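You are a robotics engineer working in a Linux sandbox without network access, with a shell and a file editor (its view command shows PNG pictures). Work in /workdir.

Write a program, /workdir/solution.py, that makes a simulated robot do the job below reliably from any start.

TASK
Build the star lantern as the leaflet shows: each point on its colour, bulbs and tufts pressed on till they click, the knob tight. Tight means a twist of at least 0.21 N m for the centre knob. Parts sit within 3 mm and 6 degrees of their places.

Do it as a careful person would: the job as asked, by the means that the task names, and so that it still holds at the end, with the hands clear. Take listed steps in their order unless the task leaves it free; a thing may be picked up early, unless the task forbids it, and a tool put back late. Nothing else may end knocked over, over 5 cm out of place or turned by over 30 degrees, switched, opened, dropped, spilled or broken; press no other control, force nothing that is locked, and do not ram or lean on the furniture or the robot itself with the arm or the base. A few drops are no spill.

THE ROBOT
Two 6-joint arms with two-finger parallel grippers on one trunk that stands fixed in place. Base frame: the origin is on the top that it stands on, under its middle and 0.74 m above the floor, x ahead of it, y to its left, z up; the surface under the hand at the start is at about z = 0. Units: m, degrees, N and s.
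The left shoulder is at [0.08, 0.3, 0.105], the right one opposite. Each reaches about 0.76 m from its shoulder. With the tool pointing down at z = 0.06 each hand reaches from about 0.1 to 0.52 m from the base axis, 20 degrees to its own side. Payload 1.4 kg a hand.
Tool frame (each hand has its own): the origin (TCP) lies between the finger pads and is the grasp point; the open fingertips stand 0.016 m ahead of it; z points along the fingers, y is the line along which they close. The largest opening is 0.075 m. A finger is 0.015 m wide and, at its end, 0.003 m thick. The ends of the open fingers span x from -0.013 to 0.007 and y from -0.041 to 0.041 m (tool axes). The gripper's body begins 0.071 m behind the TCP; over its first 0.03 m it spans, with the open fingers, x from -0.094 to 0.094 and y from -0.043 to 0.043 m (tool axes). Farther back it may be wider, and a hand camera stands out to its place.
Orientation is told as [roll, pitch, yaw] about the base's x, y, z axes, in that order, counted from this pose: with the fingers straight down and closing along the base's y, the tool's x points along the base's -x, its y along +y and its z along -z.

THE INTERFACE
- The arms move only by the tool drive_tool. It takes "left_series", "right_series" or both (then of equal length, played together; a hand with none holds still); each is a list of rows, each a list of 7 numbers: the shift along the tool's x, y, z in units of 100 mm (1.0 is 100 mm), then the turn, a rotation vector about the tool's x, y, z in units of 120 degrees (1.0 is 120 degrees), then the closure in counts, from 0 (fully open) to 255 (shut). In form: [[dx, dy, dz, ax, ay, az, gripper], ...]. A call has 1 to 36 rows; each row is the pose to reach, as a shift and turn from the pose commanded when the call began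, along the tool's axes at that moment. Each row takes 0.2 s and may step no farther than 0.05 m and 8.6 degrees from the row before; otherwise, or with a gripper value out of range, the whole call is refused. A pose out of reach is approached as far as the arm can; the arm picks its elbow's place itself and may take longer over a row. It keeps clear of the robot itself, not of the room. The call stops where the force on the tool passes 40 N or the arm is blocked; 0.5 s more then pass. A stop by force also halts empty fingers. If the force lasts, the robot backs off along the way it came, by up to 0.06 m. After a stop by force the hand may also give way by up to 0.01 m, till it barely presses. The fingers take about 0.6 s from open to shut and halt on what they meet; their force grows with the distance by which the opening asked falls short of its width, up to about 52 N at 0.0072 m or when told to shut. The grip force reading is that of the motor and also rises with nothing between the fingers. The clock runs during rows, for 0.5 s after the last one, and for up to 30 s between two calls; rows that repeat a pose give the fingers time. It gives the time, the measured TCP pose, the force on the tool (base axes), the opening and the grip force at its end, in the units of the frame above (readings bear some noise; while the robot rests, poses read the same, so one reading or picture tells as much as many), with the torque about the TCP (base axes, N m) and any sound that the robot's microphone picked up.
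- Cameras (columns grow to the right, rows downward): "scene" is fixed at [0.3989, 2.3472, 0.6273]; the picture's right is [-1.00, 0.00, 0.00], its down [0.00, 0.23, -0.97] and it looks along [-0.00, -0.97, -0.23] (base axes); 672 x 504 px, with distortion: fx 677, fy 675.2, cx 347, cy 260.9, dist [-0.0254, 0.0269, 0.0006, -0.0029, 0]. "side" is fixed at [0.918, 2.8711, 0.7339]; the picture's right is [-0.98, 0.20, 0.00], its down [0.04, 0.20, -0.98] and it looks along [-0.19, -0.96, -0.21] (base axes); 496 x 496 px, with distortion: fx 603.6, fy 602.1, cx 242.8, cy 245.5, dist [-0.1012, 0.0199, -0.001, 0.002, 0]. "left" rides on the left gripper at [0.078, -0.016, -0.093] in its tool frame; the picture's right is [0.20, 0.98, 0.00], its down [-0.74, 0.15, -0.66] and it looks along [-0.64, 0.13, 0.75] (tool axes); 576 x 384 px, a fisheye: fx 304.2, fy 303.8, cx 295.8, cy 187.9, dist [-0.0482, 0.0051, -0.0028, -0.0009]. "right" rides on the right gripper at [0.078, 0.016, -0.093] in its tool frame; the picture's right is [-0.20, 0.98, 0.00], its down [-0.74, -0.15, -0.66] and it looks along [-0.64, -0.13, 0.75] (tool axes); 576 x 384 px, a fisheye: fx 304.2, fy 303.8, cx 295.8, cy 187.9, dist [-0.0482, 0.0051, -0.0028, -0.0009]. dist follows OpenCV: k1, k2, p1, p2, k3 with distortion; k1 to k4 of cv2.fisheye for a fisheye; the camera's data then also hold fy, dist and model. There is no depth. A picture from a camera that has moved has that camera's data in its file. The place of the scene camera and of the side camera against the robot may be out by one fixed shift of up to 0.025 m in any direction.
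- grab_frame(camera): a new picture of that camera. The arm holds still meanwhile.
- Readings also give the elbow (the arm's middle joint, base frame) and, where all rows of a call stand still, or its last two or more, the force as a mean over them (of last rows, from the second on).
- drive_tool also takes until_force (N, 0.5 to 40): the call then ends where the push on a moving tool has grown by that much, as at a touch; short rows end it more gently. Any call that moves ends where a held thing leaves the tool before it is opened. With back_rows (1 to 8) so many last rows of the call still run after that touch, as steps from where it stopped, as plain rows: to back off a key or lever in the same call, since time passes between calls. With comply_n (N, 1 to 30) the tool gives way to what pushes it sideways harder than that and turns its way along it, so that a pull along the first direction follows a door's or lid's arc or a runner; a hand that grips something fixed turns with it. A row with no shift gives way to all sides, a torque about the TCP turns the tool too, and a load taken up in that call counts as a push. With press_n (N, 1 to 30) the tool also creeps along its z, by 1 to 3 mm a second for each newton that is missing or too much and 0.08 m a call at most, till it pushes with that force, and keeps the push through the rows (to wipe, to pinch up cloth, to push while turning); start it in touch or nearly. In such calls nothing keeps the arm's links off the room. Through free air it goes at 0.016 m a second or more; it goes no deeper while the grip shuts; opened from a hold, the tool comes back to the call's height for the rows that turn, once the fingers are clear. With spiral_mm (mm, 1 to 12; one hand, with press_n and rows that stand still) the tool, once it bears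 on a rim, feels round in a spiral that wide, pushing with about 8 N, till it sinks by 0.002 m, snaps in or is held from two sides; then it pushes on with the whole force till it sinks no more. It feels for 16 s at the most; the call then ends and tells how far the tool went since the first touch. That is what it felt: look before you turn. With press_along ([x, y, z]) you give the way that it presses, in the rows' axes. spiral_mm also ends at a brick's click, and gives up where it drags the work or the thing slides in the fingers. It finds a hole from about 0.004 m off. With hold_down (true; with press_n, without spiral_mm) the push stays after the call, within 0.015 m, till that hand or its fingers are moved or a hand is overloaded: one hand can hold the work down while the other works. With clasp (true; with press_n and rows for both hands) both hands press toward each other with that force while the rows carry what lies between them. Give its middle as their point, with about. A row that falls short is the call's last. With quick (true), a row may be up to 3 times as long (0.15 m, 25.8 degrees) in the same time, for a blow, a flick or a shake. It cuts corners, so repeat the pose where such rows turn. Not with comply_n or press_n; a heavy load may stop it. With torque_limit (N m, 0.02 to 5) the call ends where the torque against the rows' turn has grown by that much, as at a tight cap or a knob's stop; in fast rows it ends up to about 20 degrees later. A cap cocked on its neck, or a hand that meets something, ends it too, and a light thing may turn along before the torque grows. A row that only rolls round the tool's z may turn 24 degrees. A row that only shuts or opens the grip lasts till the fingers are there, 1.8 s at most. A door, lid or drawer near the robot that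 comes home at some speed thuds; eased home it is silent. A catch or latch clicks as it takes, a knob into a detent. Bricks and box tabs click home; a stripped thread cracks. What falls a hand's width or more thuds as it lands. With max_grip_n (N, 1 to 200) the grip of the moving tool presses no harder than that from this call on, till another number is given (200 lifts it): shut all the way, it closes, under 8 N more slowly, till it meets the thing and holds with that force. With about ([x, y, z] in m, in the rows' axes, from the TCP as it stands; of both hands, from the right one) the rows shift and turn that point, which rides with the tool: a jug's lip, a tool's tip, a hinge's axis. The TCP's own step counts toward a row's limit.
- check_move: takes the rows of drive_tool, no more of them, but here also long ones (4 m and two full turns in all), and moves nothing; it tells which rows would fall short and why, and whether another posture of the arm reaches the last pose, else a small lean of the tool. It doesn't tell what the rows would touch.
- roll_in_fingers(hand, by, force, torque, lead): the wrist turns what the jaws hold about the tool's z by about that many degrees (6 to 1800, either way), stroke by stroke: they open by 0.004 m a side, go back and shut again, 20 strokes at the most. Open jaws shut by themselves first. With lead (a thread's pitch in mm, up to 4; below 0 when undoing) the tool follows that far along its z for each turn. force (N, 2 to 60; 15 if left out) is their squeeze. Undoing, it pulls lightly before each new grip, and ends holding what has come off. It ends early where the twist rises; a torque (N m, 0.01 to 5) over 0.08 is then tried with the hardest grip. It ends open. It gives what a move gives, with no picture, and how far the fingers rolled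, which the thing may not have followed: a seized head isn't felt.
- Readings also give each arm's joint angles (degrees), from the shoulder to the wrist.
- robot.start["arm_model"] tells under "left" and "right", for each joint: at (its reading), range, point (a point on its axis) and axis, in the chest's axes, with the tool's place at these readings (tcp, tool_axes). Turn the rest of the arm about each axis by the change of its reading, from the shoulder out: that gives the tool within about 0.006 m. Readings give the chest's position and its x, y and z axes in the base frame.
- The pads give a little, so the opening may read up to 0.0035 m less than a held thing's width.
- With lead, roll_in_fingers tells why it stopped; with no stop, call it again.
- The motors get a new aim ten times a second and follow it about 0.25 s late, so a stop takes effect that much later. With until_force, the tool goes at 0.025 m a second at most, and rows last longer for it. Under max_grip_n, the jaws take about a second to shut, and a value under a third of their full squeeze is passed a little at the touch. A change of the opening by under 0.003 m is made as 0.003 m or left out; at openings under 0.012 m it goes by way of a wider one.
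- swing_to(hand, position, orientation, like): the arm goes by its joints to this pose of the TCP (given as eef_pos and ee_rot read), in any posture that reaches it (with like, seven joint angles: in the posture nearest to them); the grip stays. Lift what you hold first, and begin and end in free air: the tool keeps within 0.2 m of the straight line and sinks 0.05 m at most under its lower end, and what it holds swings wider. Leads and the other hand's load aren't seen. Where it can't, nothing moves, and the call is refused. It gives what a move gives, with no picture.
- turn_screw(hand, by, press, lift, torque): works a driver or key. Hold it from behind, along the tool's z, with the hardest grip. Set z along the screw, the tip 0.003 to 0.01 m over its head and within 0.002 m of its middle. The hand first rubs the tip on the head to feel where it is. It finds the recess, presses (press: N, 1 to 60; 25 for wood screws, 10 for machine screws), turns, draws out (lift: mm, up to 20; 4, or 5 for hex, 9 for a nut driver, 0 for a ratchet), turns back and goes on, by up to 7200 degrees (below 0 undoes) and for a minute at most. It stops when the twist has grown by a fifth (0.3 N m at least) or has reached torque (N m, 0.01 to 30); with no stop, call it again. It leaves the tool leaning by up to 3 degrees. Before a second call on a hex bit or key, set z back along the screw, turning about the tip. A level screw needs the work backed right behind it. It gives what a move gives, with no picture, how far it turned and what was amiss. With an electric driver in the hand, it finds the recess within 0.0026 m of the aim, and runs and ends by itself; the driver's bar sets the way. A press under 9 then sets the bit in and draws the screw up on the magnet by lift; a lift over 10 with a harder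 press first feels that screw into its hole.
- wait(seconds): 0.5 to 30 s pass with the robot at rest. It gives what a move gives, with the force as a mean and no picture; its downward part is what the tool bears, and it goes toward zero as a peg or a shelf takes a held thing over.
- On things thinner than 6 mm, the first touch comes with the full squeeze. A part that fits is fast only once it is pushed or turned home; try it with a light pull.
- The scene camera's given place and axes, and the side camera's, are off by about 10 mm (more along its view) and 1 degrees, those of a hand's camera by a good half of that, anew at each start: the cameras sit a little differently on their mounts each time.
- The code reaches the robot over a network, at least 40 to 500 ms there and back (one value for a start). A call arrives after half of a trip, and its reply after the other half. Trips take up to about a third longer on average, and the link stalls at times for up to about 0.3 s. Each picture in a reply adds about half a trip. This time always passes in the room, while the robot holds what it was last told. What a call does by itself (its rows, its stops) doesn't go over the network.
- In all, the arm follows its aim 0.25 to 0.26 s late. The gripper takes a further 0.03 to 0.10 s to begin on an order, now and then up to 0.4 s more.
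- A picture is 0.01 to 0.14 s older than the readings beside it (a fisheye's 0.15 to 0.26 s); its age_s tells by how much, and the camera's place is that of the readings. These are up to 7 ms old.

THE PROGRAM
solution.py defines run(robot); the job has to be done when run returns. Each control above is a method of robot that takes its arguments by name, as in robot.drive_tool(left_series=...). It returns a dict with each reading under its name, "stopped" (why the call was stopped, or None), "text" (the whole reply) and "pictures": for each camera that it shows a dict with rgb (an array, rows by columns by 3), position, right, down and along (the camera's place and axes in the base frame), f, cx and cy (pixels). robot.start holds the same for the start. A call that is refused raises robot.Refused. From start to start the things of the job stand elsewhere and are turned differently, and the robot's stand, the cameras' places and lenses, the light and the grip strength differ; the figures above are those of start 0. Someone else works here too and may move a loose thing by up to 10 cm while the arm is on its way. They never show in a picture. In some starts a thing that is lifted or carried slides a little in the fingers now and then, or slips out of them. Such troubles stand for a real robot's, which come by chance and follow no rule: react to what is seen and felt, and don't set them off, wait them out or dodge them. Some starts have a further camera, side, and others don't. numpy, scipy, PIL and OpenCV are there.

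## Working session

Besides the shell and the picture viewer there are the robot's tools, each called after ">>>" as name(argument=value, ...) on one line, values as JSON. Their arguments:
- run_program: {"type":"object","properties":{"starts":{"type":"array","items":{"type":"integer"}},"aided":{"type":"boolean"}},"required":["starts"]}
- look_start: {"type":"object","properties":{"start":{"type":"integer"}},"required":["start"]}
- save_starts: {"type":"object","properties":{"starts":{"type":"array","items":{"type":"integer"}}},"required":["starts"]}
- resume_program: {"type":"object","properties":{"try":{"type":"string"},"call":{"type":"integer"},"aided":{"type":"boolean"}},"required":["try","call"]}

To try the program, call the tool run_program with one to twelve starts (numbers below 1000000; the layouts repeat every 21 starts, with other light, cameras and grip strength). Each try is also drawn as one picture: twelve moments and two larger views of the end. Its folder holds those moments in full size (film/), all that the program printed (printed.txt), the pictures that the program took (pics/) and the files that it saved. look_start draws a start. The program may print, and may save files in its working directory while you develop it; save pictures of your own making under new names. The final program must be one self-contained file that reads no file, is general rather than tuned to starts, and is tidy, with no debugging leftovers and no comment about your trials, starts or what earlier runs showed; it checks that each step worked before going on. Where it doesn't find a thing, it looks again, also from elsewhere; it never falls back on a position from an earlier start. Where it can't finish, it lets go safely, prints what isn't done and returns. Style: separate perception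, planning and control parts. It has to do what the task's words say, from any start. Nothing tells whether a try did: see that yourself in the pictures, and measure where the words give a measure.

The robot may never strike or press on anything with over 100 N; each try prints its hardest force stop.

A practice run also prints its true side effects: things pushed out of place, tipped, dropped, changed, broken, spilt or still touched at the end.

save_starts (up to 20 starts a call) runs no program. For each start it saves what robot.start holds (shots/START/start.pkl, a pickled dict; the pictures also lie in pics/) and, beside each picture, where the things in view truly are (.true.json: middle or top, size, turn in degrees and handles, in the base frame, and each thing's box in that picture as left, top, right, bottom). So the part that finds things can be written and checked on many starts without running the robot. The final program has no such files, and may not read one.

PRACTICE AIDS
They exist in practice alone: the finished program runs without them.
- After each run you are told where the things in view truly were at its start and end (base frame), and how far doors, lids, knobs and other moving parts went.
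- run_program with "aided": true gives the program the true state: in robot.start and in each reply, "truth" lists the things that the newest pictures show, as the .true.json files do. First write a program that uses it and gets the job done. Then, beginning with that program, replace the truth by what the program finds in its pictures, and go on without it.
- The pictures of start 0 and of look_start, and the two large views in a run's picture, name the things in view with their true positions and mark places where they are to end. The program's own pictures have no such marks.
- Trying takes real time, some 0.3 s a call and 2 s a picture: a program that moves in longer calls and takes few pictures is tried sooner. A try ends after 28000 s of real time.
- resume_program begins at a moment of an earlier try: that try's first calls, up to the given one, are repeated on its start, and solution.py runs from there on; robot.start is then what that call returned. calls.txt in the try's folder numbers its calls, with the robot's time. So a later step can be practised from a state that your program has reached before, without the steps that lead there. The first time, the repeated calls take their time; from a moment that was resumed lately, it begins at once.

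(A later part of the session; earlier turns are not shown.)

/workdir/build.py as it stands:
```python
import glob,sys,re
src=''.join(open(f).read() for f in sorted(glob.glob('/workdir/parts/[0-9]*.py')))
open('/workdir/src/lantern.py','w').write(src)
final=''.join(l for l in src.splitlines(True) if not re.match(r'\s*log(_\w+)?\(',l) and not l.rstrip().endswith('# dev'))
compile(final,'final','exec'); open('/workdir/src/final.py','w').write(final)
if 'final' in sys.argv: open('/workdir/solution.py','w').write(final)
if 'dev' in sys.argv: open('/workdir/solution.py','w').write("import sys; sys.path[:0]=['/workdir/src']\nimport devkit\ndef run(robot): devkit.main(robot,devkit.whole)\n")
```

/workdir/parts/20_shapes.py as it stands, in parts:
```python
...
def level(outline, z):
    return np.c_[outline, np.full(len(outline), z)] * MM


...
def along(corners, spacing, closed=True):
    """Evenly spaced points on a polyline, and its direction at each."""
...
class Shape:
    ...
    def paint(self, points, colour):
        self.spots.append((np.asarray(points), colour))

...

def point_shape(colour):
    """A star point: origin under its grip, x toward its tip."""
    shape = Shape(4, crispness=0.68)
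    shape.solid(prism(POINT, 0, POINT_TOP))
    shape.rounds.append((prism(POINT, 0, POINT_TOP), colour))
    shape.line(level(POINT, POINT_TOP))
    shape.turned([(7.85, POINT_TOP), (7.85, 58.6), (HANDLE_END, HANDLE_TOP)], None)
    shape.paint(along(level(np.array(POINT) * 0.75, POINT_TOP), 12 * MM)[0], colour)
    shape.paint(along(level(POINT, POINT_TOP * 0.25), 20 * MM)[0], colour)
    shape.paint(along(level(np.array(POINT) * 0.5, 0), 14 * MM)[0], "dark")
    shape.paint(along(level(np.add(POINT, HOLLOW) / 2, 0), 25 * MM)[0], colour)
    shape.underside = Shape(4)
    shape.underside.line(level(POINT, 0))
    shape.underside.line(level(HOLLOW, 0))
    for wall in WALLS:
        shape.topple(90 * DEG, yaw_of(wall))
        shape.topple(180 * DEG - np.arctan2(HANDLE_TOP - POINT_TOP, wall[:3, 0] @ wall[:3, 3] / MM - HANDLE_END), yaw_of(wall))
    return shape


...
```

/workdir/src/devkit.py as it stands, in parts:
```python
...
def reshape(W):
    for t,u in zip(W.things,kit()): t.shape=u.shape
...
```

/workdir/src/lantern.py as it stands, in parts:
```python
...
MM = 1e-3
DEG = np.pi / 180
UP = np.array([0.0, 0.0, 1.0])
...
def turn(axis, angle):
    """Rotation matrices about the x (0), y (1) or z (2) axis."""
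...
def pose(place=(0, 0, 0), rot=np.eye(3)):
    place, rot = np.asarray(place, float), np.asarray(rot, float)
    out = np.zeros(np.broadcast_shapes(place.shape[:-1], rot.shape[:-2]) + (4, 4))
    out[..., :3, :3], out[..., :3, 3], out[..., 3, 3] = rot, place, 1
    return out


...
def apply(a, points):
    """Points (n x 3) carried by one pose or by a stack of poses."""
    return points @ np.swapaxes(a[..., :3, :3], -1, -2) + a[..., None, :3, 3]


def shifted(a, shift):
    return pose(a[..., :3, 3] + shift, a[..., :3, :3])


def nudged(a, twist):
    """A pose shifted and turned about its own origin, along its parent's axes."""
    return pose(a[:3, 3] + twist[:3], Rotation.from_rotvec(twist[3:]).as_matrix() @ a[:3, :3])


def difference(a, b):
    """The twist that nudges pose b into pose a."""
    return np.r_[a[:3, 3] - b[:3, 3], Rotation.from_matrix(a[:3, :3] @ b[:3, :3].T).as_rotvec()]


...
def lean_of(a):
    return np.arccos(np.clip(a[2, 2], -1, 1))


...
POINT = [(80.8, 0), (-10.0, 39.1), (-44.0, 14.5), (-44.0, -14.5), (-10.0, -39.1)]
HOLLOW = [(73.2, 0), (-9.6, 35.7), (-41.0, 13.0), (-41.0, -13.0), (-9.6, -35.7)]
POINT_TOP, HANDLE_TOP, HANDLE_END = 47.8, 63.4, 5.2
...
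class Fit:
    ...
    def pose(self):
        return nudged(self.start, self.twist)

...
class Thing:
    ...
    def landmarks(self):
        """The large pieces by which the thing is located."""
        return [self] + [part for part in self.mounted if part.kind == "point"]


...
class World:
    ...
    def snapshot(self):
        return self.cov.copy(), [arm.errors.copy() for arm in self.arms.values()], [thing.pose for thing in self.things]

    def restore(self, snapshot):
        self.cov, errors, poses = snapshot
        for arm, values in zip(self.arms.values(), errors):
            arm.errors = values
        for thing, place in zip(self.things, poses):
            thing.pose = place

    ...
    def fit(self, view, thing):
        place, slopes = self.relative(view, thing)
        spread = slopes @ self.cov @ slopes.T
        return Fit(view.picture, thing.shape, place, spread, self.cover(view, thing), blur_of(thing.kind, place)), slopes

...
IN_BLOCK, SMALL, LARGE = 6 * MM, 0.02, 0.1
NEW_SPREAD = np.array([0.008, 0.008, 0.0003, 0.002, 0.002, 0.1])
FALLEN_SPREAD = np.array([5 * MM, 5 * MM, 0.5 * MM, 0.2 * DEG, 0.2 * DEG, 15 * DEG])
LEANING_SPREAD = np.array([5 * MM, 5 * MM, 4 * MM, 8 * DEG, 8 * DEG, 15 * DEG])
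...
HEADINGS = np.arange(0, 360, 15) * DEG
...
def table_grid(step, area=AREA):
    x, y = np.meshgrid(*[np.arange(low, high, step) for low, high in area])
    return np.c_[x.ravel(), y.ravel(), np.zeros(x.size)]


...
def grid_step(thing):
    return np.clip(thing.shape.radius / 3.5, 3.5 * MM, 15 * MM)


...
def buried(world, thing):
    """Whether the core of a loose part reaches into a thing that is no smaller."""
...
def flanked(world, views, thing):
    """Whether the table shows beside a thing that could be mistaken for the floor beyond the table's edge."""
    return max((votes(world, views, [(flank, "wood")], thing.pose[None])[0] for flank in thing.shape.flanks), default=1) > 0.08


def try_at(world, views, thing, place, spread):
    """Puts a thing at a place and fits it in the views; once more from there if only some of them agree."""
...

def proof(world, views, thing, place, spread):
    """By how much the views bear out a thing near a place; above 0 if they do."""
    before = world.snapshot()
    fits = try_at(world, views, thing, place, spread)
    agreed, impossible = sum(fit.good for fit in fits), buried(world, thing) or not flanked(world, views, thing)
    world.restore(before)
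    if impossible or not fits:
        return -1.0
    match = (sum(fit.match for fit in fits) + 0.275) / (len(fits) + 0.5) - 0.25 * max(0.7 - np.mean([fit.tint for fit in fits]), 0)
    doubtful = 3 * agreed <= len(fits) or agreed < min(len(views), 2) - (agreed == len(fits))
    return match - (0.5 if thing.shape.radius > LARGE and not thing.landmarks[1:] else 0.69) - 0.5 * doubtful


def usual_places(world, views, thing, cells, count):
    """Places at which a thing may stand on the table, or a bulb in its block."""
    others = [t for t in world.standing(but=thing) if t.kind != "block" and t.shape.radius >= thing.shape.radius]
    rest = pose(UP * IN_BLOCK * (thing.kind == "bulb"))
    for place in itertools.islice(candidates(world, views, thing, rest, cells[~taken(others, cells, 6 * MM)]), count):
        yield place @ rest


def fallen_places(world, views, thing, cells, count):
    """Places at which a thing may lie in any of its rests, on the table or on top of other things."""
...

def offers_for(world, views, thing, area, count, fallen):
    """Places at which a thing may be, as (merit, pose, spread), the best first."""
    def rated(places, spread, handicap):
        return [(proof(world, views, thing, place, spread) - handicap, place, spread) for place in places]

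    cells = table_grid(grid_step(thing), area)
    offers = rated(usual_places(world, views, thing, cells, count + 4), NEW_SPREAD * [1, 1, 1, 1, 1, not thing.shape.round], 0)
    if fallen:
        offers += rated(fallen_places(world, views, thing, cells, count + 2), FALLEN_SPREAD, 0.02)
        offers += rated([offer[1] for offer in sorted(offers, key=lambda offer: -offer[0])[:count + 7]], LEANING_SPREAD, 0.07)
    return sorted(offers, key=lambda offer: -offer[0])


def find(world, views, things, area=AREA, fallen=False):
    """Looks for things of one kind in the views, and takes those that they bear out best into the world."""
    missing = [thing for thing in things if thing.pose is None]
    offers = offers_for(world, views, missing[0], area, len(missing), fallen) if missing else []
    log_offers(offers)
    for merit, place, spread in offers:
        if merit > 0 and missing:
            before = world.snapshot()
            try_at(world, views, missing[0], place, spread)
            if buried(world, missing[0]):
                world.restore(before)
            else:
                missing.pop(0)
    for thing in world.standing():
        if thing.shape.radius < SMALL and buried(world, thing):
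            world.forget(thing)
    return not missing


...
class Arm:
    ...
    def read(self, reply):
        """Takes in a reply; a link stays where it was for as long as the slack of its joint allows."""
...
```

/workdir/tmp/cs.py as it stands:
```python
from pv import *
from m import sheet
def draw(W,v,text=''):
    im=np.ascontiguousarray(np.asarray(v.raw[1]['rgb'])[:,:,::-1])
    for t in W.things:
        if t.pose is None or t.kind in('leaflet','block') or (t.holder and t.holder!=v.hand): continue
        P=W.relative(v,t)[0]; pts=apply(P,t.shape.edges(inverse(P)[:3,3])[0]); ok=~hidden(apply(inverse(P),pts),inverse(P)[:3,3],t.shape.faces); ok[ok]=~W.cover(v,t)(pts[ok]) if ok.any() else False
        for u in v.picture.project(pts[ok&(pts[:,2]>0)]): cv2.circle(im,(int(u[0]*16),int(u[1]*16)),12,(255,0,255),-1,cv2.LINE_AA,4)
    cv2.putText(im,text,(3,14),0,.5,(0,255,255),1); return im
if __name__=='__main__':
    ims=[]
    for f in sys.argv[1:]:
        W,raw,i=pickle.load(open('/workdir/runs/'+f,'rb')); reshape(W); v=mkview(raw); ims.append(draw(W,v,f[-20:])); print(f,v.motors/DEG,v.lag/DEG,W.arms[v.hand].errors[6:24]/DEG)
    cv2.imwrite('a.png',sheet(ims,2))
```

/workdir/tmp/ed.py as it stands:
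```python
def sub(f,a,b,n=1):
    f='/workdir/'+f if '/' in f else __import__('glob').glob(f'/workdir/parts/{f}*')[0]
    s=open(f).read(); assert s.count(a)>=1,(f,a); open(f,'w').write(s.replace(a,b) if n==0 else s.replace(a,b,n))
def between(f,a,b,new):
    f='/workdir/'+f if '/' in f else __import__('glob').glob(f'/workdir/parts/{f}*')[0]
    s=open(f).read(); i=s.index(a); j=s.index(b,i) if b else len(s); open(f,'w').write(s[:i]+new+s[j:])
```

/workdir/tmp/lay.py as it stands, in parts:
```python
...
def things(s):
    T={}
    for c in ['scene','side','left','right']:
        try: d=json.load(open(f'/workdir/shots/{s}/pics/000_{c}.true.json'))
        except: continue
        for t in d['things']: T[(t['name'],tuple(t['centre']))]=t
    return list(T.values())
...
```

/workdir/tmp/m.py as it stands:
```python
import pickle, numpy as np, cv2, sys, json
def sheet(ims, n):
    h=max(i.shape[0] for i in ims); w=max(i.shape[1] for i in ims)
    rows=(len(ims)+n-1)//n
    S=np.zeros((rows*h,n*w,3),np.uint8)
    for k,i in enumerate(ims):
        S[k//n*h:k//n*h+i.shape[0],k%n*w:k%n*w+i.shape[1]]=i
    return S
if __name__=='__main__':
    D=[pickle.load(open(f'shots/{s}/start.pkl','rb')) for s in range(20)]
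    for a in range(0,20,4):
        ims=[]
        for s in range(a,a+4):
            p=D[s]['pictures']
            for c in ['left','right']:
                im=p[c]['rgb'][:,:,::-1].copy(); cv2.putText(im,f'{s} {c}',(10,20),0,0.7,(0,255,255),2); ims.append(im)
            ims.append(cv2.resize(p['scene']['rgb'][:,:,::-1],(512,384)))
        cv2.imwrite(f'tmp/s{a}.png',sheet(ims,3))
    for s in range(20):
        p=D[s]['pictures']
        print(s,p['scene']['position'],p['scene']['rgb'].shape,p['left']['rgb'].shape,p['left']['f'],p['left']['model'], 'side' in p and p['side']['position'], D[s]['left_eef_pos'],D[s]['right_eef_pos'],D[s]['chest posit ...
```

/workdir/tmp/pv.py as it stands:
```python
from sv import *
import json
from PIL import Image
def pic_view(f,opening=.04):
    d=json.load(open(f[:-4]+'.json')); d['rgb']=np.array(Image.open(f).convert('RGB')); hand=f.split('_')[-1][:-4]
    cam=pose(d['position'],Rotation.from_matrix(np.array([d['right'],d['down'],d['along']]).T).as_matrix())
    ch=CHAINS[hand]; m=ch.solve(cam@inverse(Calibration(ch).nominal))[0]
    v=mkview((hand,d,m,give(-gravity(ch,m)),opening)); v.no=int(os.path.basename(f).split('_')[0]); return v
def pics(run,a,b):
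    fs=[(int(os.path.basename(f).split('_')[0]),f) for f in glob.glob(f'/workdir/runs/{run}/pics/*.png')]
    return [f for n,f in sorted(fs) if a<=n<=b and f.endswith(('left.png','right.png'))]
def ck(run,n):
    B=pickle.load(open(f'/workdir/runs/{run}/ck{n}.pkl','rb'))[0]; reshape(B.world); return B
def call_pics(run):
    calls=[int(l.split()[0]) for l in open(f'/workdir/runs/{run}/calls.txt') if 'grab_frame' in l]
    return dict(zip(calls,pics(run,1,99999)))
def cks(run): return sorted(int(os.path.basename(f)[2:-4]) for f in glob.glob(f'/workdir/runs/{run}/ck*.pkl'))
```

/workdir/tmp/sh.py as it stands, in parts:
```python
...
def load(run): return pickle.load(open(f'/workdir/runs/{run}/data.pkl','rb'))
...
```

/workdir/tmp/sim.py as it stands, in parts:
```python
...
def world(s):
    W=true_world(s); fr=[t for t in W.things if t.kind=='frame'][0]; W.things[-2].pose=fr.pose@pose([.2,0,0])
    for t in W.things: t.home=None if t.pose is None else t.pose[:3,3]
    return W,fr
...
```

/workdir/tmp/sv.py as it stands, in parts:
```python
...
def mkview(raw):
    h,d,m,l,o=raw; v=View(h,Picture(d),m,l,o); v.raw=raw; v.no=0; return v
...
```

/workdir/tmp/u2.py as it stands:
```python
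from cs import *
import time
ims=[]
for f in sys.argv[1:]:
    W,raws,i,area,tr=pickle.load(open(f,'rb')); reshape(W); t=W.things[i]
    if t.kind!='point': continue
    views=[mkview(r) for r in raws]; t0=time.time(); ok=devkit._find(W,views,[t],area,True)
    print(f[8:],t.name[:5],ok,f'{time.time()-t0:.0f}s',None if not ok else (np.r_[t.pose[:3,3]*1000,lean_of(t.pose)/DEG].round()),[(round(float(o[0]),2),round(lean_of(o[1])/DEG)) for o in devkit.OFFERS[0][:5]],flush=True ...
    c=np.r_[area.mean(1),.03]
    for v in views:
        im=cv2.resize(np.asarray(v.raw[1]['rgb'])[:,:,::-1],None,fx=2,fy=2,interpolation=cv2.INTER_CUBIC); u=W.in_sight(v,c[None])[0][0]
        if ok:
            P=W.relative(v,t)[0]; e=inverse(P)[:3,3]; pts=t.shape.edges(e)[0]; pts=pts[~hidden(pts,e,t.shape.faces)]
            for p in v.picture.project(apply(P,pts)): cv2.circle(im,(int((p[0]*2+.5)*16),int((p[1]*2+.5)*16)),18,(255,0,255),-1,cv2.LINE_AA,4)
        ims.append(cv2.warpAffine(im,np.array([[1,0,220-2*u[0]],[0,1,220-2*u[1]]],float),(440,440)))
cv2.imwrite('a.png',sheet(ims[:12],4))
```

```bash
cd /workdir; diff -r tmp/parts_v7 parts | grep -c '^[<>]'; grep -n "HOLLOW\|WALLS" parts/*.py | cut -c1-150; cat solution.py | head -5
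```

```text
83
parts/20_shapes.py:178:HOLLOW = [(73.2, 0), (-9.6, 35.7), (-41.0, 13.0), (-41.0, -13.0), (-9.6, -35.7)]
parts/20_shapes.py:181:WALLS = [flat_pose(*np.add(a, b) / 2 * MM, bearing(np.subtract(b, a)) - 90 * DEG) for a, b in itertools.pairwise(POINT + POINT[
parts/20_shapes.py:194:    shape.paint(along(level(np.add(POINT, HOLLOW) / 2, 0), 25 * MM)[0], colour)
parts/20_shapes.py:197:    shape.underside.line(level(HOLLOW, 0))
parts/20_shapes.py:198:    for wall in WALLS:
import sys; sys.path[:0]=['/workdir/src']
import devkit
def body(robot):
    devkit.SHOW[0]=lambda thing,fit: thing.kind=='leaflet'
    rig=devkit.Rig(devkit.Counting(robot),devkit.World(devkit.kit())); survey=devkit.Survey(rig)
```

```bash
cd /workdir/tmp; cat > u3.py <<'E'
from cs import *
import time
for f in sys.argv[1:]:
    try: W,raws,i,area,tr=pickle.load(open(f,'rb')); reshape(W); t=W.things[i]
    except Exception as e: print(f,'ERR',e); continue
    if t.kind!='point': continue
    views=[mkview(r) for r in raws]; t0=time.time(); ok=devkit._find(W,views,[t],area,True)
    tr=tr.get('things') if isinstance(tr,dict) else tr
    T=[(x['centre'],x['tilt']) for x in tr or [] if x['name'].split()[0]==t.colour and 'point' in x['name']]
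    print(f[8:],t.name[:5],ok,f'{time.time()-t0:.0f}s',None if not ok else (np.r_[t.pose[:3,3]*1000,lean_of(t.pose)/DEG].round()),[(round(float(o[0]),2),round(lean_of(o[1])/DEG)) for o in devkit.OFFERS[0][:4]],T,flush=True)
E
timeout 550 python u3.py $(ls ../runs/*/insp*.pkl | grep -v 046_start142)
```

```text
037_start60/insp_0490.pkl white True 21s [ 316. -104.   48.   89.] [(0.06, 90), (-0.71, 90), (-0.73, 90), (-0.73, 90)] [([0.278, -0.102, 0.038], 88)]
037_start60/insp_0504.pkl white False 12s None [(-0.8, 90), (-0.81, 150), (-0.81, 90), (-0.82, 90)] [([0.278, -0.102, 0.038], 88)]
037_start60/insp_0552.pkl white False 19s None [(-0.79, 90), (-0.8, 90), (-0.8, 90), (-0.81, 90)] [([0.278, -0.102, 0.038], 88)]
037_start60/insp_0608.pkl white False 15s None [(-0.76, 90), (-0.78, 0), (-0.8, 90), (-0.8, 154)] [([0.278, -0.102, 0.038], 88)]
037_start60/insp_0634.pkl white True 16s [ 316. -104.   45.   89.] [(0.01, 90), (-0.1, 90), (-0.74, 0), (-0.74, 90)] [([0.278, -0.102, 0.038], 88)]
037_start60/insp_0658.pkl white False 16s None [(-0.16, 90), (-0.77, 90), (-0.77, 90), (-0.78, 158)] [([0.278, -0.102, 0.038], 88)]
037_start60/insp_0711.pkl white True 18s [ 315. -103.   47.   90.] [(0.02, 90), (-0.81, 90), (-0.82, 90), (-0.82, 0)] [([0.278, -0.102, 0.038], 88)]
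037_start60/insp_0764.pkl white False 18s None [(-0.81, 90), (-0.81, 0), (-0.81, 90), (-0.85, 90)] [([0.27, -0.103, 0.037], 90)]
037_start60/insp_0791.pkl white True 19s [ 308. -103.   48.   91.] [(0.06, 90), (-0.03, 90), (-0.71, 90), (-0.73, 90)] [([0.27, -0.103, 0.037], 90)]
037_start60/insp_0846.pkl white True 16s [ 309. -104.   47.   90.] [(0.06, 90), (-0.77, 0), (-0.79, 90), (-0.79, 90)] [([0.27, -0.103, 0.037], 90)]
037_start60/insp_0871.pkl white False 14s None [(-0.69, 90), (-0.7, 90), (-0.72, 90), (-0.72, 90)] [([0.27, -0.103, 0.037], 90)]
037_start60/insp_0956.pkl white False 13s None [(-0.67, 0), (-0.71, 0), (-0.76, 0), (-0.78, 90)] [([0.27, -0.103, 0.037], 90)]
037_start60/insp_1010.pkl white True 16s [ 309. -104.   47.   90.] [(0.05, 90), (-0.8, 90), (-0.82, 90), (-0.83, 0)] [([0.27, -0.103, 0.037], 90)]
037_start60/insp_1035.pkl white True 18s [ 309. -103.   47.   89.] [(0.1, 90), (-0.01, 90), (-0.17, 90), (-0.23, 90)] [([0.27, -0.103, 0.037], 90)]
037_start60/insp_1065.pkl white True 15s [ 315. -112.   32.   90.] [(0.1, 90), (0.04, 90), (-0.55, 90), (-0.64, 90)] [([0.274, -0.116, 0.025], 90)]
037_start60/insp_1100.pkl white True 20s [ 314. -111.   33.   89.] [(0.12, 90), (0.12, 90), (0.11, 90), (0.07, 90)] [([0.273, -0.116, 0.025], 90)]
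037_start60/insp_1132.pkl white True 17s [ 328. -119.   32.   90.] [(0.13, 90), (0.08, 90), (0.01, 90), (-0.77, 90)] [([0.288, -0.12, 0.025], 90)]
037_start60/insp_1162.pkl white True 15s [ 344. -138.   32.   90.] [(0.11, 90), (0.06, 90), (-0.02, 90), (-0.6, 90)] [([0.305, -0.13, 0.025], 90)]
039_start64/insp_0395.pkl white True 15s [ 260. -128.    0.    0.] [(0.18, 0), (0.15, 0), (0.12, 0), (0.12, 0)] [([0.284, -0.139, 0.032], 0)]
039_start64/insp_0465.pkl blue  True 17s [714.  73.   0.   0.] [(0.14, 0), (0.11, 0), (0.06, 0), (0.06, 0)] [([0.741, 0.08, 0.032], 0)]
039_start70/insp_0285.pkl yello True 17s [318. -37.   0.   0.] [(0.16, 0), (0.14, 0), (0.07, 0), (0.07, 0)] [([0.326, -0.054, 0.032], 0)]
044_start103/insp_0407.pkl red p True 14s [273. -95.   0.   0.] [(0.1, 0), (0.08, 0), (0.03, 0), (0.03, 0)] [([0.291, -0.106, 0.032], 0)]
044_start104/insp_0529.pkl green True 17s [454. 395.   0.   0.] [(0.14, 0), (0.12, 0), (0.04, 0), (0.04, 0)] [([0.462, 0.412, 0.032], 0)]
044_start96/insp_0315.pkl red p True 12s [666. 427.   0.   0.] [(0.1, 0), (0.08, 0), (0.03, 0), (0.03, 0)] [([0.69, 0.438, 0.032], 0)]
045_start114/insp_0469.pkl white True 14s [272. -48.  -0.   0.] [(0.21, 0), (0.19, 0), (0.14, 0), (0.14, 0)] [([0.268, -0.065, 0.032], 0)]
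046_start114/insp_0399.pkl red p True 19s [674. -27.   0.   0.] [(0.12, 0), (0.12, 0), (0.1, 0), (0.04, 0)] []
046_start127/insp_0422.pkl white True 16s [ 259. -122.    0.    0.] [(0.22, 0), (0.21, 0), (0.19, 0), (0.14, 0)] []
046_start127/insp_0546.pkl green True 18s [ 641. -132.    0.    0.] [(0.15, 0), (0.12, 0), (0.08, 0), (0.08, 0)] []
046_start135/insp_0438.pkl blue  True 14s [749. 185.   0.   0.] [(0.17, 0), (0.14, 0), (0.12, 0), (0.12, 0)] []
046_start135/insp_0470.pkl blue  True 16s [749. 184.   0.   0.] [(0.17, 0), (0.15, 0), (0.1, 0), (0.1, 0)] []
046_start145/insp_0357.pkl red p True 19s [792. -51.   0.   0.] [(0.11, 0), (0.1, 0), (0.05, 0), (0.05, 0)] []
046_start145/insp_0365.pkl green True 11s [ 763. -134.    0.    0.] [(0.12, 0), (0.12, 0), (0.1, 0), (0.05, 0)] []
```

```bash
cd /workdir/tmp; cp ../src/lantern.py /tmp/new_lantern.py; cat parts_v7/[0-9]*.py > ../src/lantern.py; timeout 280 python u3.py ../runs/037_start60/insp*.pkl | cut -c13-140; cp /tmp/new_lantern.py ../src/lantern.py; python u2.py ../runs/037_start60/insp_0490.pkl ../runs/037_start60/insp_0552.pkl ../runs/037_start60/insp_1100.pkl >/dev/null
```

```text
insp_0490.pkl white True 16s [ 316. -104.   48.   89.] [(0.08, 90), (-0.72, 90), (-0.73, 90), (-0.73, 90)] [([0.278, -0.102, 0.0
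insp_0504.pkl white False 10s None [(-0.66, 90), (-0.77, 90), (-0.78, 90), (-0.79, 90)] [([0.278, -0.102, 0.038], 88)]
insp_0552.pkl white False 13s None [(-0.79, 90), (-0.79, 90), (-0.81, 90), (-0.82, 90)] [([0.278, -0.102, 0.038], 88)]
insp_0608.pkl white True 8s [ 316. -103.   46.   87.] [(0.09, 90), (-0.68, 90), (-0.73, 90), (-0.74, 90)] [([0.278, -0.102, 0.03
insp_0634.pkl white True 11s [ 316. -103.   47.   89.] [(0.12, 90), (-0.07, 90), (-0.69, 90), (-0.73, 90)] [([0.278, -0.102, 0.0
insp_0658.pkl white False 12s None [(-0.1, 90), (-0.72, 90), (-0.76, 90), (-0.76, 90)] [([0.278, -0.102, 0.038], 88)]
insp_0711.pkl white True 16s [ 316. -103.   47.   88.] [(0.11, 90), (-0.78, 90), (-0.79, 90), (-0.8, 0)] [([0.278, -0.102, 0.038
insp_0764.pkl white True 15s [ 308. -103.   47.   89.] [(0.1, 90), (-0.79, 90), (-0.8, 90), (-0.82, 90)] [([0.27, -0.103, 0.037]
insp_0791.pkl white True 12s [ 308. -103.   48.   90.] [(0.1, 90), (0.04, 90), (-0.74, 90), (-0.74, 90)] [([0.27, -0.103, 0.037]
insp_0846.pkl white True 13s [ 309. -104.   47.   89.] [(0.08, 90), (-0.53, 0), (-0.73, 90), (-0.77, 90)] [([0.27, -0.103, 0.037
insp_0871.pkl white True 12s [ 309. -103.   46.   88.] [(0.05, 90), (-0.63, 90), (-0.7, 90), (-0.7, 90)] [([0.27, -0.103, 0.037]
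insp_0956.pkl white True 15s [ 309. -104.   46.   89.] [(0.06, 90), (-0.67, 0), (-0.67, 90), (-0.71, 90)] [([0.27, -0.103, 0.037
insp_1010.pkl white True 14s [ 310. -104.   47.   89.] [(0.09, 90), (-0.12, 90), (-0.77, 90), (-0.79, 90)] [([0.27, -0.103, 0.03
insp_1035.pkl white True 15s [ 309. -103.   47.   89.] [(0.08, 90), (0.04, 90), (-0.21, 90), (-0.68, 90)] [([0.27, -0.103, 0.037
insp_1065.pkl white True 13s [ 315. -112.   32.   90.] [(0.11, 90), (0.06, 90), (-0.03, 90), (-0.04, 90)] [([0.274, -0.116, 0.02
insp_1100.pkl white True 15s [ 314. -111.   32.   90.] [(0.16, 90), (0.11, 90), (0.08, 90), (0.05, 90)] [([0.273, -0.116, 0.025]
insp_1132.pkl white True 12s [ 328. -119.   32.   90.] [(0.17, 90), (0.13, 90), (-0.74, 90), (-0.75, 90)] [([0.288, -0.12, 0.025
insp_1162.pkl white True 10s [ 344. -138.   32.   90.] [(0.15, 90), (0.09, 90), (-0.72, 90), (-0.73, 90)] [([0.305, -0.13, 0.025
```

View /workdir/tmp/a.png

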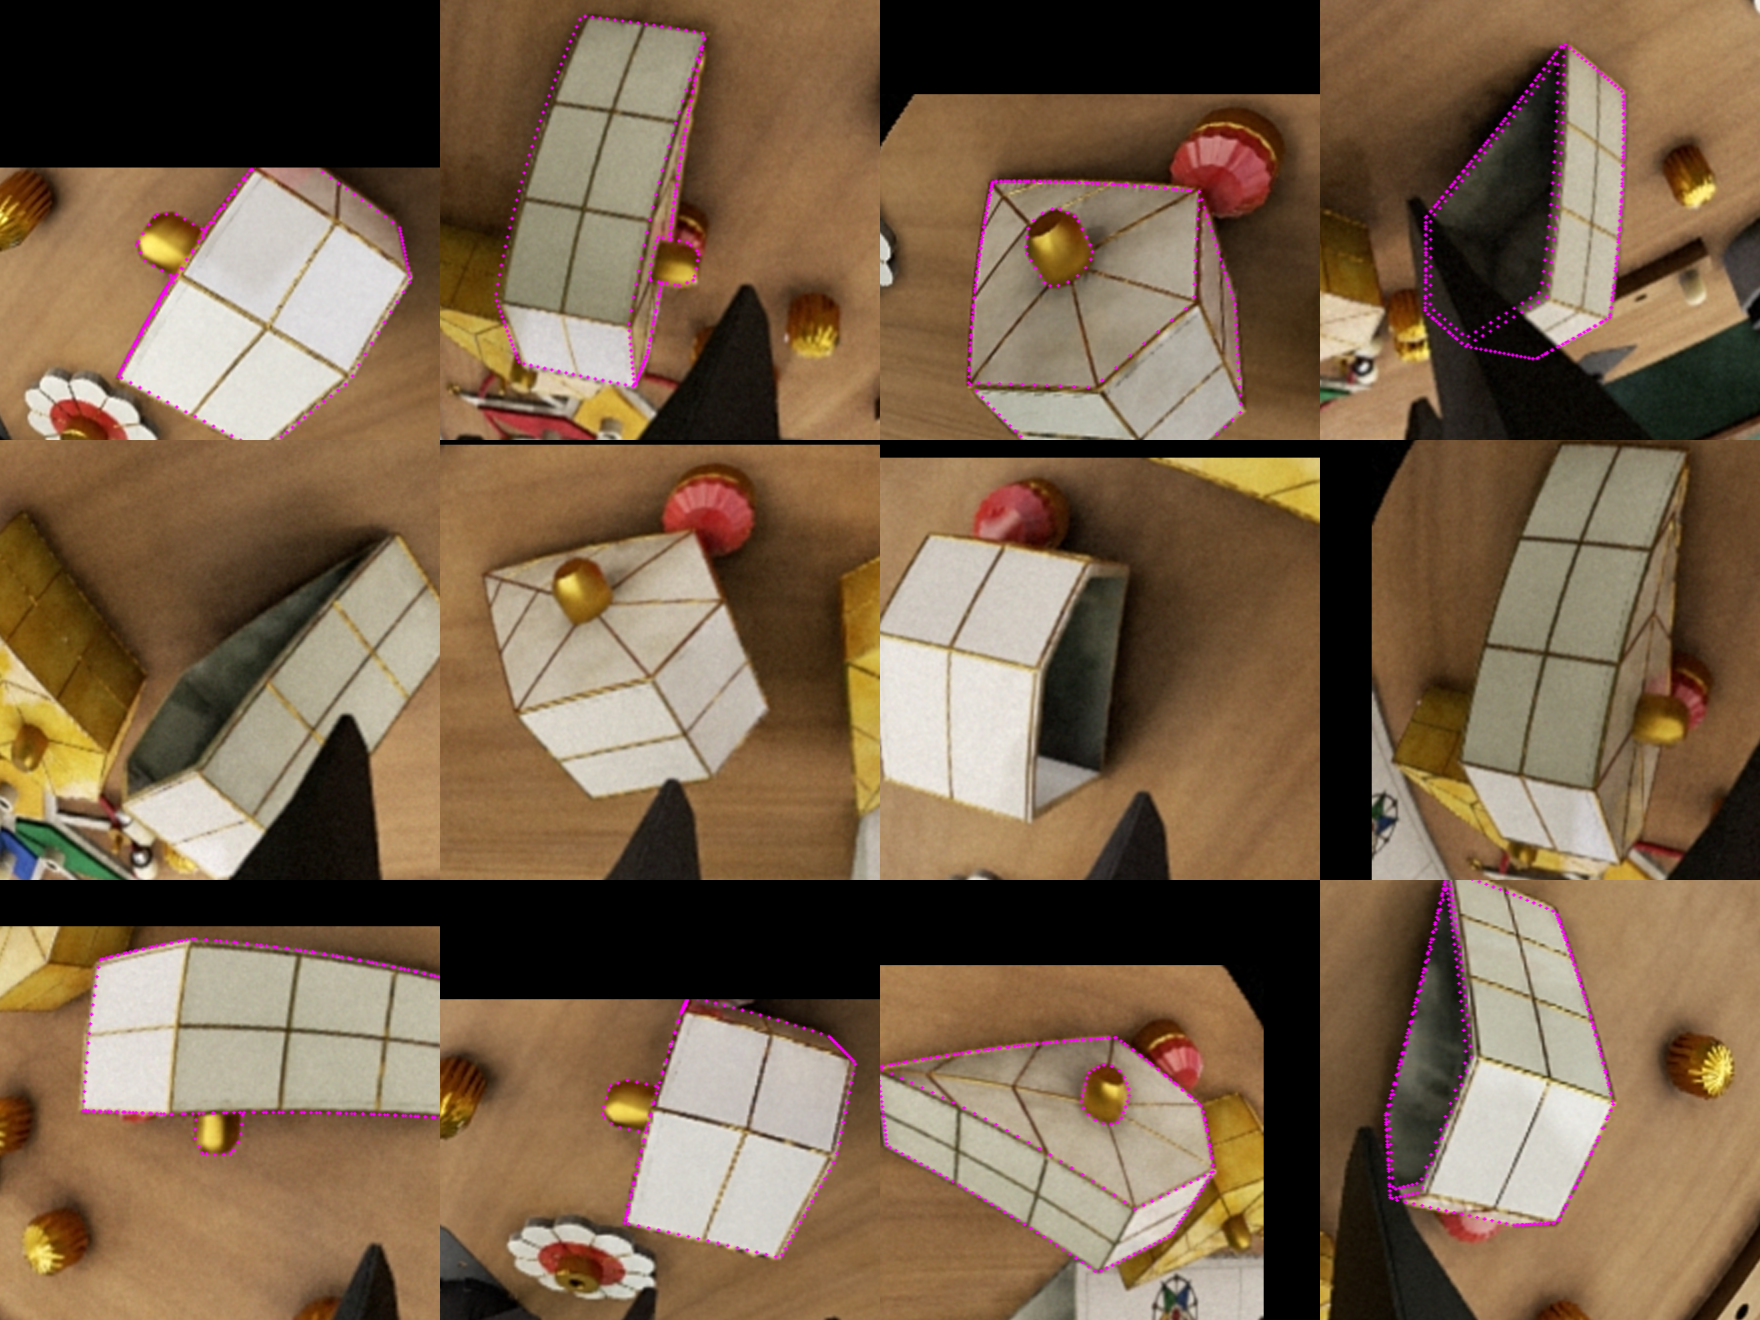

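```bash
cd /workdir/tmp; cat > u4.py <<'E'
from cs import *
import time
var=sys.argv[1]; out=[]
import re
src=open('/workdir/src/lantern.py').read()
if 'n' in var:
    i=src.index('def offers_for'); j=src.index('def find(',i); exec(src[i:j].replace('[:count + 7]','[:count + 13]'),lantern.__dict__)
for f in sorted(glob.glob('../runs/037_start60/insp*.pkl'))[1:12]+sorted(glob.glob('../runs/046_start142/insp*.pkl'))[2::3]+['../runs/046_start142/insp_0591.pkl','../runs/046_start142/insp_1395.pkl']:
    W,raws,i,area,tr=pickle.load(open(f,'rb')); reshape(W); t=W.things[i]
    if t.kind!='point': continue
    if 's' in var: t.shape.spots.pop()
    if 'o' in var: t.shape.underside.lines.pop(0)
    views=[mkview(r) for r in raws]; ok=devkit._find(W,views,[t],area,True)
    out.append(f'{devkit.OFFERS[0][0][0]:.2f}/{lean_of(t.pose)/DEG:.0f}' if ok else '--')
print(var,' '.join(out))
E
export OMP_NUM_THREADS=1 OPENBLAS_NUM_THREADS=1; timeout 570 python u4.py s & timeout 570 python u4.py sn; wait
```

```text
s 0.07/89 -- -- 0.06/88 0.11/89 -- 0.05/89 0.05/88 0.11/150 0.10/150 0.12/150 -- 0.08/30 --
sn 0.07/89 -- -- 0.06/88 0.11/89 -- 0.05/89 0.05/88 0.11/150 0.10/150 0.12/150 -- 0.08/30 --
```

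```bash
cd /workdir/tmp; python - <<'E'
from ed import *
sub('20','level(np.add(POINT, HOLLOW) / 2, 0), 25 * MM)','level(np.add(POINT, HOLLOW) / 2, 1.6), 25 * MM)')
E
cd ..; python build.py; cd tmp; export OMP_NUM_THREADS=1 OPENBLAS_NUM_THREADS=1; timeout 570 python u4.py x & timeout 570 python u4.py o; wait
```

```text
o -- -- -- 0.06/88 0.03/89 -- 0.05/89 -- 0.12/150 0.13/150 0.15/150 -- 0.08/29 --
x -- -- -- 0.06/88 -- -- 0.05/89 -- 0.13/150 0.12/150 0.15/150 -- 0.08/29 --
```

```bash
cd /workdir/tmp; cat > u5.py <<'E'
from cs import *
def load(f):
    W,raws,i,area,tr=pickle.load(open('../runs/'+f,'rb')); reshape(W); return W,[mkview(r) for r in raws],W.things[i],area
def truth(f):
    W,views,t,area=load(f); assert devkit._find(W,views,[t],area,True); return t.pose
for ref,fs in (('046_start142/insp_0538.pkl',['046_start142/insp_0591.pkl','046_start142/insp_1209.pkl','046_start142/insp_1395.pkl']),('037_start60/insp_0608.pkl',['037_start60/insp_0490.pkl','037_start60/insp_0504.pkl','037_start60/insp_0552.pkl','037_start60/insp_0634.pkl','037_start60/insp_0658.pkl'])):
  P=truth(ref)
  for f in fs:
    W,views,t,area=load(f); offers=offers_for(W,views,t,area,1,True)
    d=[np.linalg.norm(apply(o[1],t.shape.corners)-apply(P,t.shape.corners),axis=1).mean()*1000 for o in offers]; k=np.argsort(d)[:3]
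    b=W.snapshot(); fits=try_at(W,views,t,P,FALLEN_SPREAD); W.restore(b)
    print(f[-8:-4],len(offers),'nearest',[(int(i),round(d[i]),round(float(offers[i][0]),2),(difference(offers[i][1],P)[3:]/DEG).round().tolist()) for i in k],'at truth',round(proof(W,views,t,P,FALLEN_SPREAD),2),[(int(x.good),round(float(x.match),2),round(float(x.tint),2)) for x in fits],flush=True)
E
python u5.py
```

```text
0591 47 nearest [(3, 5, 0.03, [-0.0, -0.0, -3.0]), (2, 5, 0.07, [-0.0, -0.0, -3.0]), (39, 19, -0.91, [18.0, -20.0, 22.0])] at truth 0.09 [(1, 0.76, 0.71), (1, 0.87, 0.39), (1, 0.93, 0.45), (1, 0.9, 0.53)]
1209 47 nearest [(0, 3, 0.14, [-0.0, -0.0, -1.0]), (1, 3, 0.1, [-0.0, -0.0, -1.0]), (20, 19, -0.84, [17.0, -21.0, 13.0])] at truth 0.16 [(1, 0.94, 0.68), (1, 1.0, 0.63), (1, 0.88, 0.37), (1, 0.94, 0.44)]
1395 42 nearest [(18, 224, -0.79, [-105.0, -33.0, 2.0]), (32, 231, -0.89, [147.0, -35.0, 88.0]), (14, 238, -0.75, [-59.0, 46.0, -140.0])] at truth 0.14 [(1, 0.86, 0.84), (1, 0.93, 0.83)]
0490 47 nearest [(0, 22, -0.72, [-12.0, 5.0, -4.0]), (7, 22, -0.78, [-12.0, 5.0, -4.0]), (4, 33, -0.73, [-63.0, 35.0, 1.0])] at truth 0.13 [(1, 0.88, 0.94), (1, 0.9, 0.95), (1, 0.79, 0.73), (1, 0.83, 0.85)]
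0504 47 nearest [(30, 29, -0.9, [-11.0, 7.0, -25.0]), (5, 33, -0.83, [-6.0, 92.0, 54.0]), (16, 33, -0.86, [-6.0, 92.0, 54.0])] at truth 0.14 [(1, 0.82, 0.95), (1, 0.95, 0.96), (1, 0.79, 0.97), (1, 0.93, 0.95)]
0552 47 nearest [(3, 18, -0.81, [-12.0, 5.0, -5.0]), (4, 18, -0.82, [-12.0, 5.0, -5.0]), (13, 32, -0.89, [-65.0, 30.0, 9.0])] at truth 0.11 [(1, 0.85, 0.9), (1, 0.77, 0.78), (1, 0.79, 0.85), (1, 0.93, 0.94)]
0634 47 nearest [(0, 20, -0.01, [-12.0, 5.0, -3.0]), (10, 20, -0.78, [-12.0, 5.0, -3.0]), (16, 38, -0.81, [-100.0, 77.0, -6.0])] at truth 0.18 [(1, 0.99, 0.94), (1, 0.83, 0.83), (1, 0.86, 0.87), (1, 0.94, 0.97)]
0658 47 nearest [(0, 21, -0.02, [-11.0, 6.0, -13.0]), (2, 21, -0.79, [-11.0, 6.0, -13.0]), (12, 34, -0.83, [-1.0, 91.0, 48.0])] at truth 0.13 [(1, 0.96, 0.87), (1, 0.71, 0.97), (1, 0.93, 0.9), (1, 0.83, 0.97)]
```

```bash
cd /workdir/tmp; python - <<'E'
from ed import *
sub('20','''    shape.paint(along(level(np.array(POINT) * 0.5, 0), 14 * MM)[0], "dark")
''','')
between('45','def offers_for(','def find(','''def propped(thing, place):
    """Poses in which a thing is tilted out of a resting pose toward one side or another, as by something under it."""
    for heading in HEADINGS[::4]:
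        tilted = nudged(place, 13 * DEG * np.array([0, 0, 0, np.cos(heading), np.sin(heading), 0]))
        yield shifted(tilted, -UP * np.diff(apply(np.array([place, tilted]), thing.shape.corners)[..., 2].min(1)))


def offers_for(world, views, thing, area, count, fallen):
    """Places at which a thing may be, as (merit, pose, spread), the best first."""
    def offer(places, spread, handicap):
        offers.extend([(proof(world, views, thing, place, spread) - handicap, place, spread) for place in places])
        offers.sort(key=lambda entry: -entry[0])
        return [place for _, place, _ in offers]

    cells, offers = table_grid(grid_step(thing), area), []
    offer(usual_places(world, views, thing, cells, count + 4), NEW_SPREAD * [1, 1, 1, 1, 1, not thing.shape.round], 0)
    if fallen:
        best = offer(fallen_places(world, views, thing, cells, count + 2), FALLEN_SPREAD, 0.02)
        offer(best[:count + 7], LEANING_SPREAD, 0.07)
        if thing.shape.radius > SMALL and offers and offers[0][0] < 0.03:
            offer((tilted for place in best[:4] for tilted in propped(thing, place)), LEANING_SPREAD, 0.07)
    return offers


''')
E
cd ..; python build.py; cd tmp; export OMP_NUM_THREADS=1 OPENBLAS_NUM_THREADS=1; timeout 570 python u4.py x & timeout 570 python u4.py o; wait
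```

```text
o -- -- 0.05/88 0.06/88 0.03/92 -- 0.06/88 -- 0.17/150 0.16/150 0.19/150 0.01/98 0.11/150 0.01/98
x 0.01/91 -- 0.05/88 0.06/88 0.04/93 -- 0.05/89 -- 0.17/150 0.16/150 0.20/150 0.03/98 0.12/150 0.03/98
```

```bash
cd /workdir/tmp; python u2.py ../runs/046_start142/insp_1395.pkl ../runs/037_start60/insp_0490.pkl
```

```text
046_start142/insp_1395.pkl white True 16s [ 355. -142.  102.   98.] [(0.03, 90), (-0.1, 90), (-0.59, 90), (-0.6, 158), (-0.62, 150)]
037_start60/insp_0490.pkl white True 34s [275. -78.  49.  91.] [(0.01, 103), (0.01, 77), (0.01, 90), (0.0, 84), (0.0, 96)]
```

View /workdir/tmp/a.png

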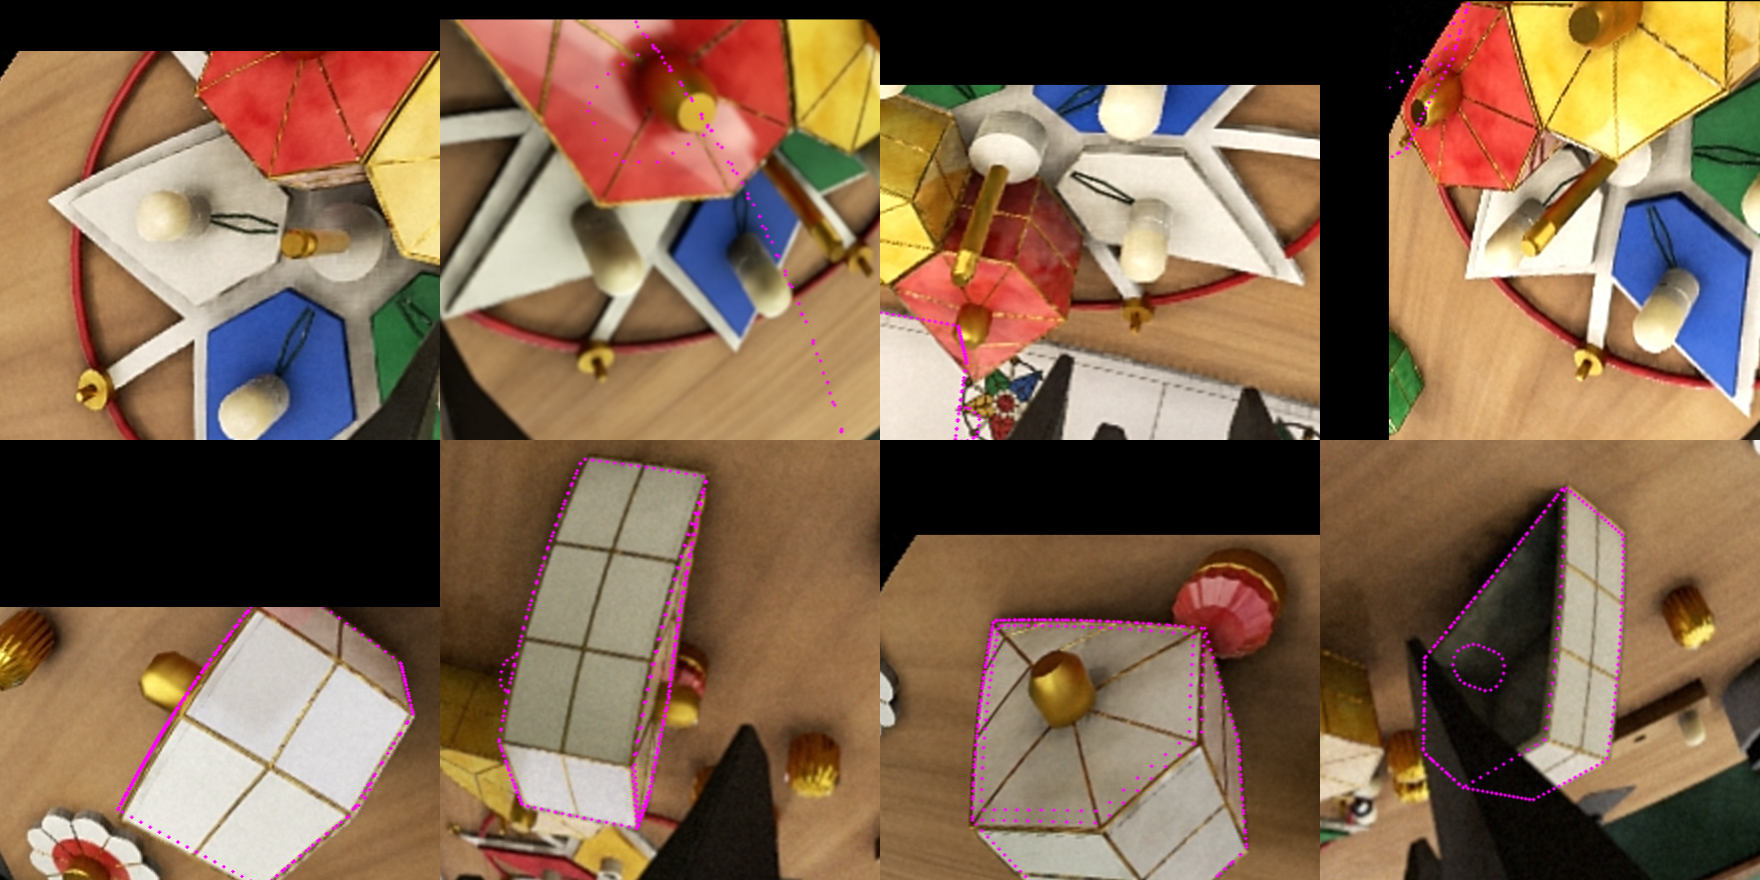

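```bash
cd /workdir/tmp; python - <<'E'
from ed import *
sub('20','''    shape.paint(along(level(np.add(POINT, HOLLOW) / 2, 1.6)''','''    shape.paint(along(level(np.array(POINT) * 0.5, 0), 28 * MM)[0], "dark")
    shape.paint(along(level(np.add(POINT, HOLLOW) / 2, 1.6)''')
sub('20','''WALLS = [''','''WALLS = [''')
sub('20','''

def point_shape(colour):''','''TURNED_OVER = pose(UP * POINT_TOP * MM, turn(0, 180 * DEG))


def point_shape(colour):''')
between('45','def proof(','def usual_places(','''def proof(world, views, thing, place, spread):
    """By how much the views bear out a thing near a place (above 0 if they do), and the pose that they give it."""
    before = world.snapshot()
    fits = try_at(world, views, thing, place, spread)
    agreed, impossible, place = sum(fit.good for fit in fits), buried(world, thing) or not flanked(world, views, thing), thing.pose
    world.restore(before)
    if impossible or not fits:
        return -1.0, place
    match = (sum(fit.match for fit in fits) + 0.275) / (len(fits) + 0.5) - 0.25 * max(0.7 - np.mean([fit.tint for fit in fits]), 0)
    doubtful = 3 * agreed <= len(fits) or agreed < min(len(views), 2) - (agreed == len(fits))
    return match - (0.5 if thing.shape.radius > LARGE and not thing.landmarks[1:] else 0.69) - 0.5 * doubtful, place


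''')
between('45','def offers_for(','def find(','''def offers_for(world, views, thing, area, count, fallen):
    """Places at which a thing may be, as (merit, guess, spread, fitted pose), the best first."""
    def offer(places, spread, handicap):
        for place in places:
            merit, fitted = proof(world, views, thing, place, spread)
            offers.append((merit - handicap, place, spread, fitted))
        offers.sort(key=lambda entry: -entry[0])

    cells, offers = table_grid(grid_step(thing), area), []
    offer(usual_places(world, views, thing, cells, count + 4), NEW_SPREAD * [1, 1, 1, 1, 1, not thing.shape.round], 0)
    if fallen:
        offer(fallen_places(world, views, thing, cells, count + 2), FALLEN_SPREAD, 0.02)
        best = [entry[1] for entry in offers[:count + 7]]
        offer(best, LEANING_SPREAD, 0.07)
    if fallen and thing.kind == "point":
        offer((tilted for place in best[:4] if offers[0][0] < 0.03 for tilted in propped(thing, place)), LEANING_SPREAD, 0.07)
        offer([entry[3] @ TURNED_OVER for entry in offers[:2]], LEANING_SPREAD, 0.07)
    return offers


''')
sub('45','    for merit, place, spread in offers:','    for merit, place, spread, _ in offers:')
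E
cd ..; python build.py; cd tmp; sed -i "s|out.append(f'{devkit.OFFERS\[0\]\[0\]\[0\]:.2f}/{lean_of(t.pose)/DEG:.0f}' if ok|out.append(f'{devkit.OFFERS[0][0][0]:.2f}/{lean_of(t.pose)/DEG:.0f}/{t.pose[0,3]*1000:.0f}' if ok|" u4.py; sed -i "s|    if 'o' in var: t.shape.underside.lines.pop(0)|    if 'h' in var: t.shape.paint(lathe([(7.85,54),(3,63.4)],count=5),'yellow')|" u4.py; export OMP_NUM_THREADS=1 OPENBLAS_NUM_THREADS=1; timeout 570 python u4.py x & timeout 570 python u4.py h; wait
```

```text
h 0.06/89/316 -- 0.05/88/315 0.09/88/316 0.11/89/316 -- 0.07/89/316 0.06/89/308 0.16/150/233 0.15/150/235 0.18/150/235 -- 0.09/150/233 --
x 0.06/89/316 0.04/89/314 0.05/88/315 0.06/88/316 0.11/88/316 0.05/88/316 0.05/88/316 -- 0.16/150/233 0.15/150/235 0.18/150/235 0.03/98/355 0.09/150/233 0.03/98/355
```

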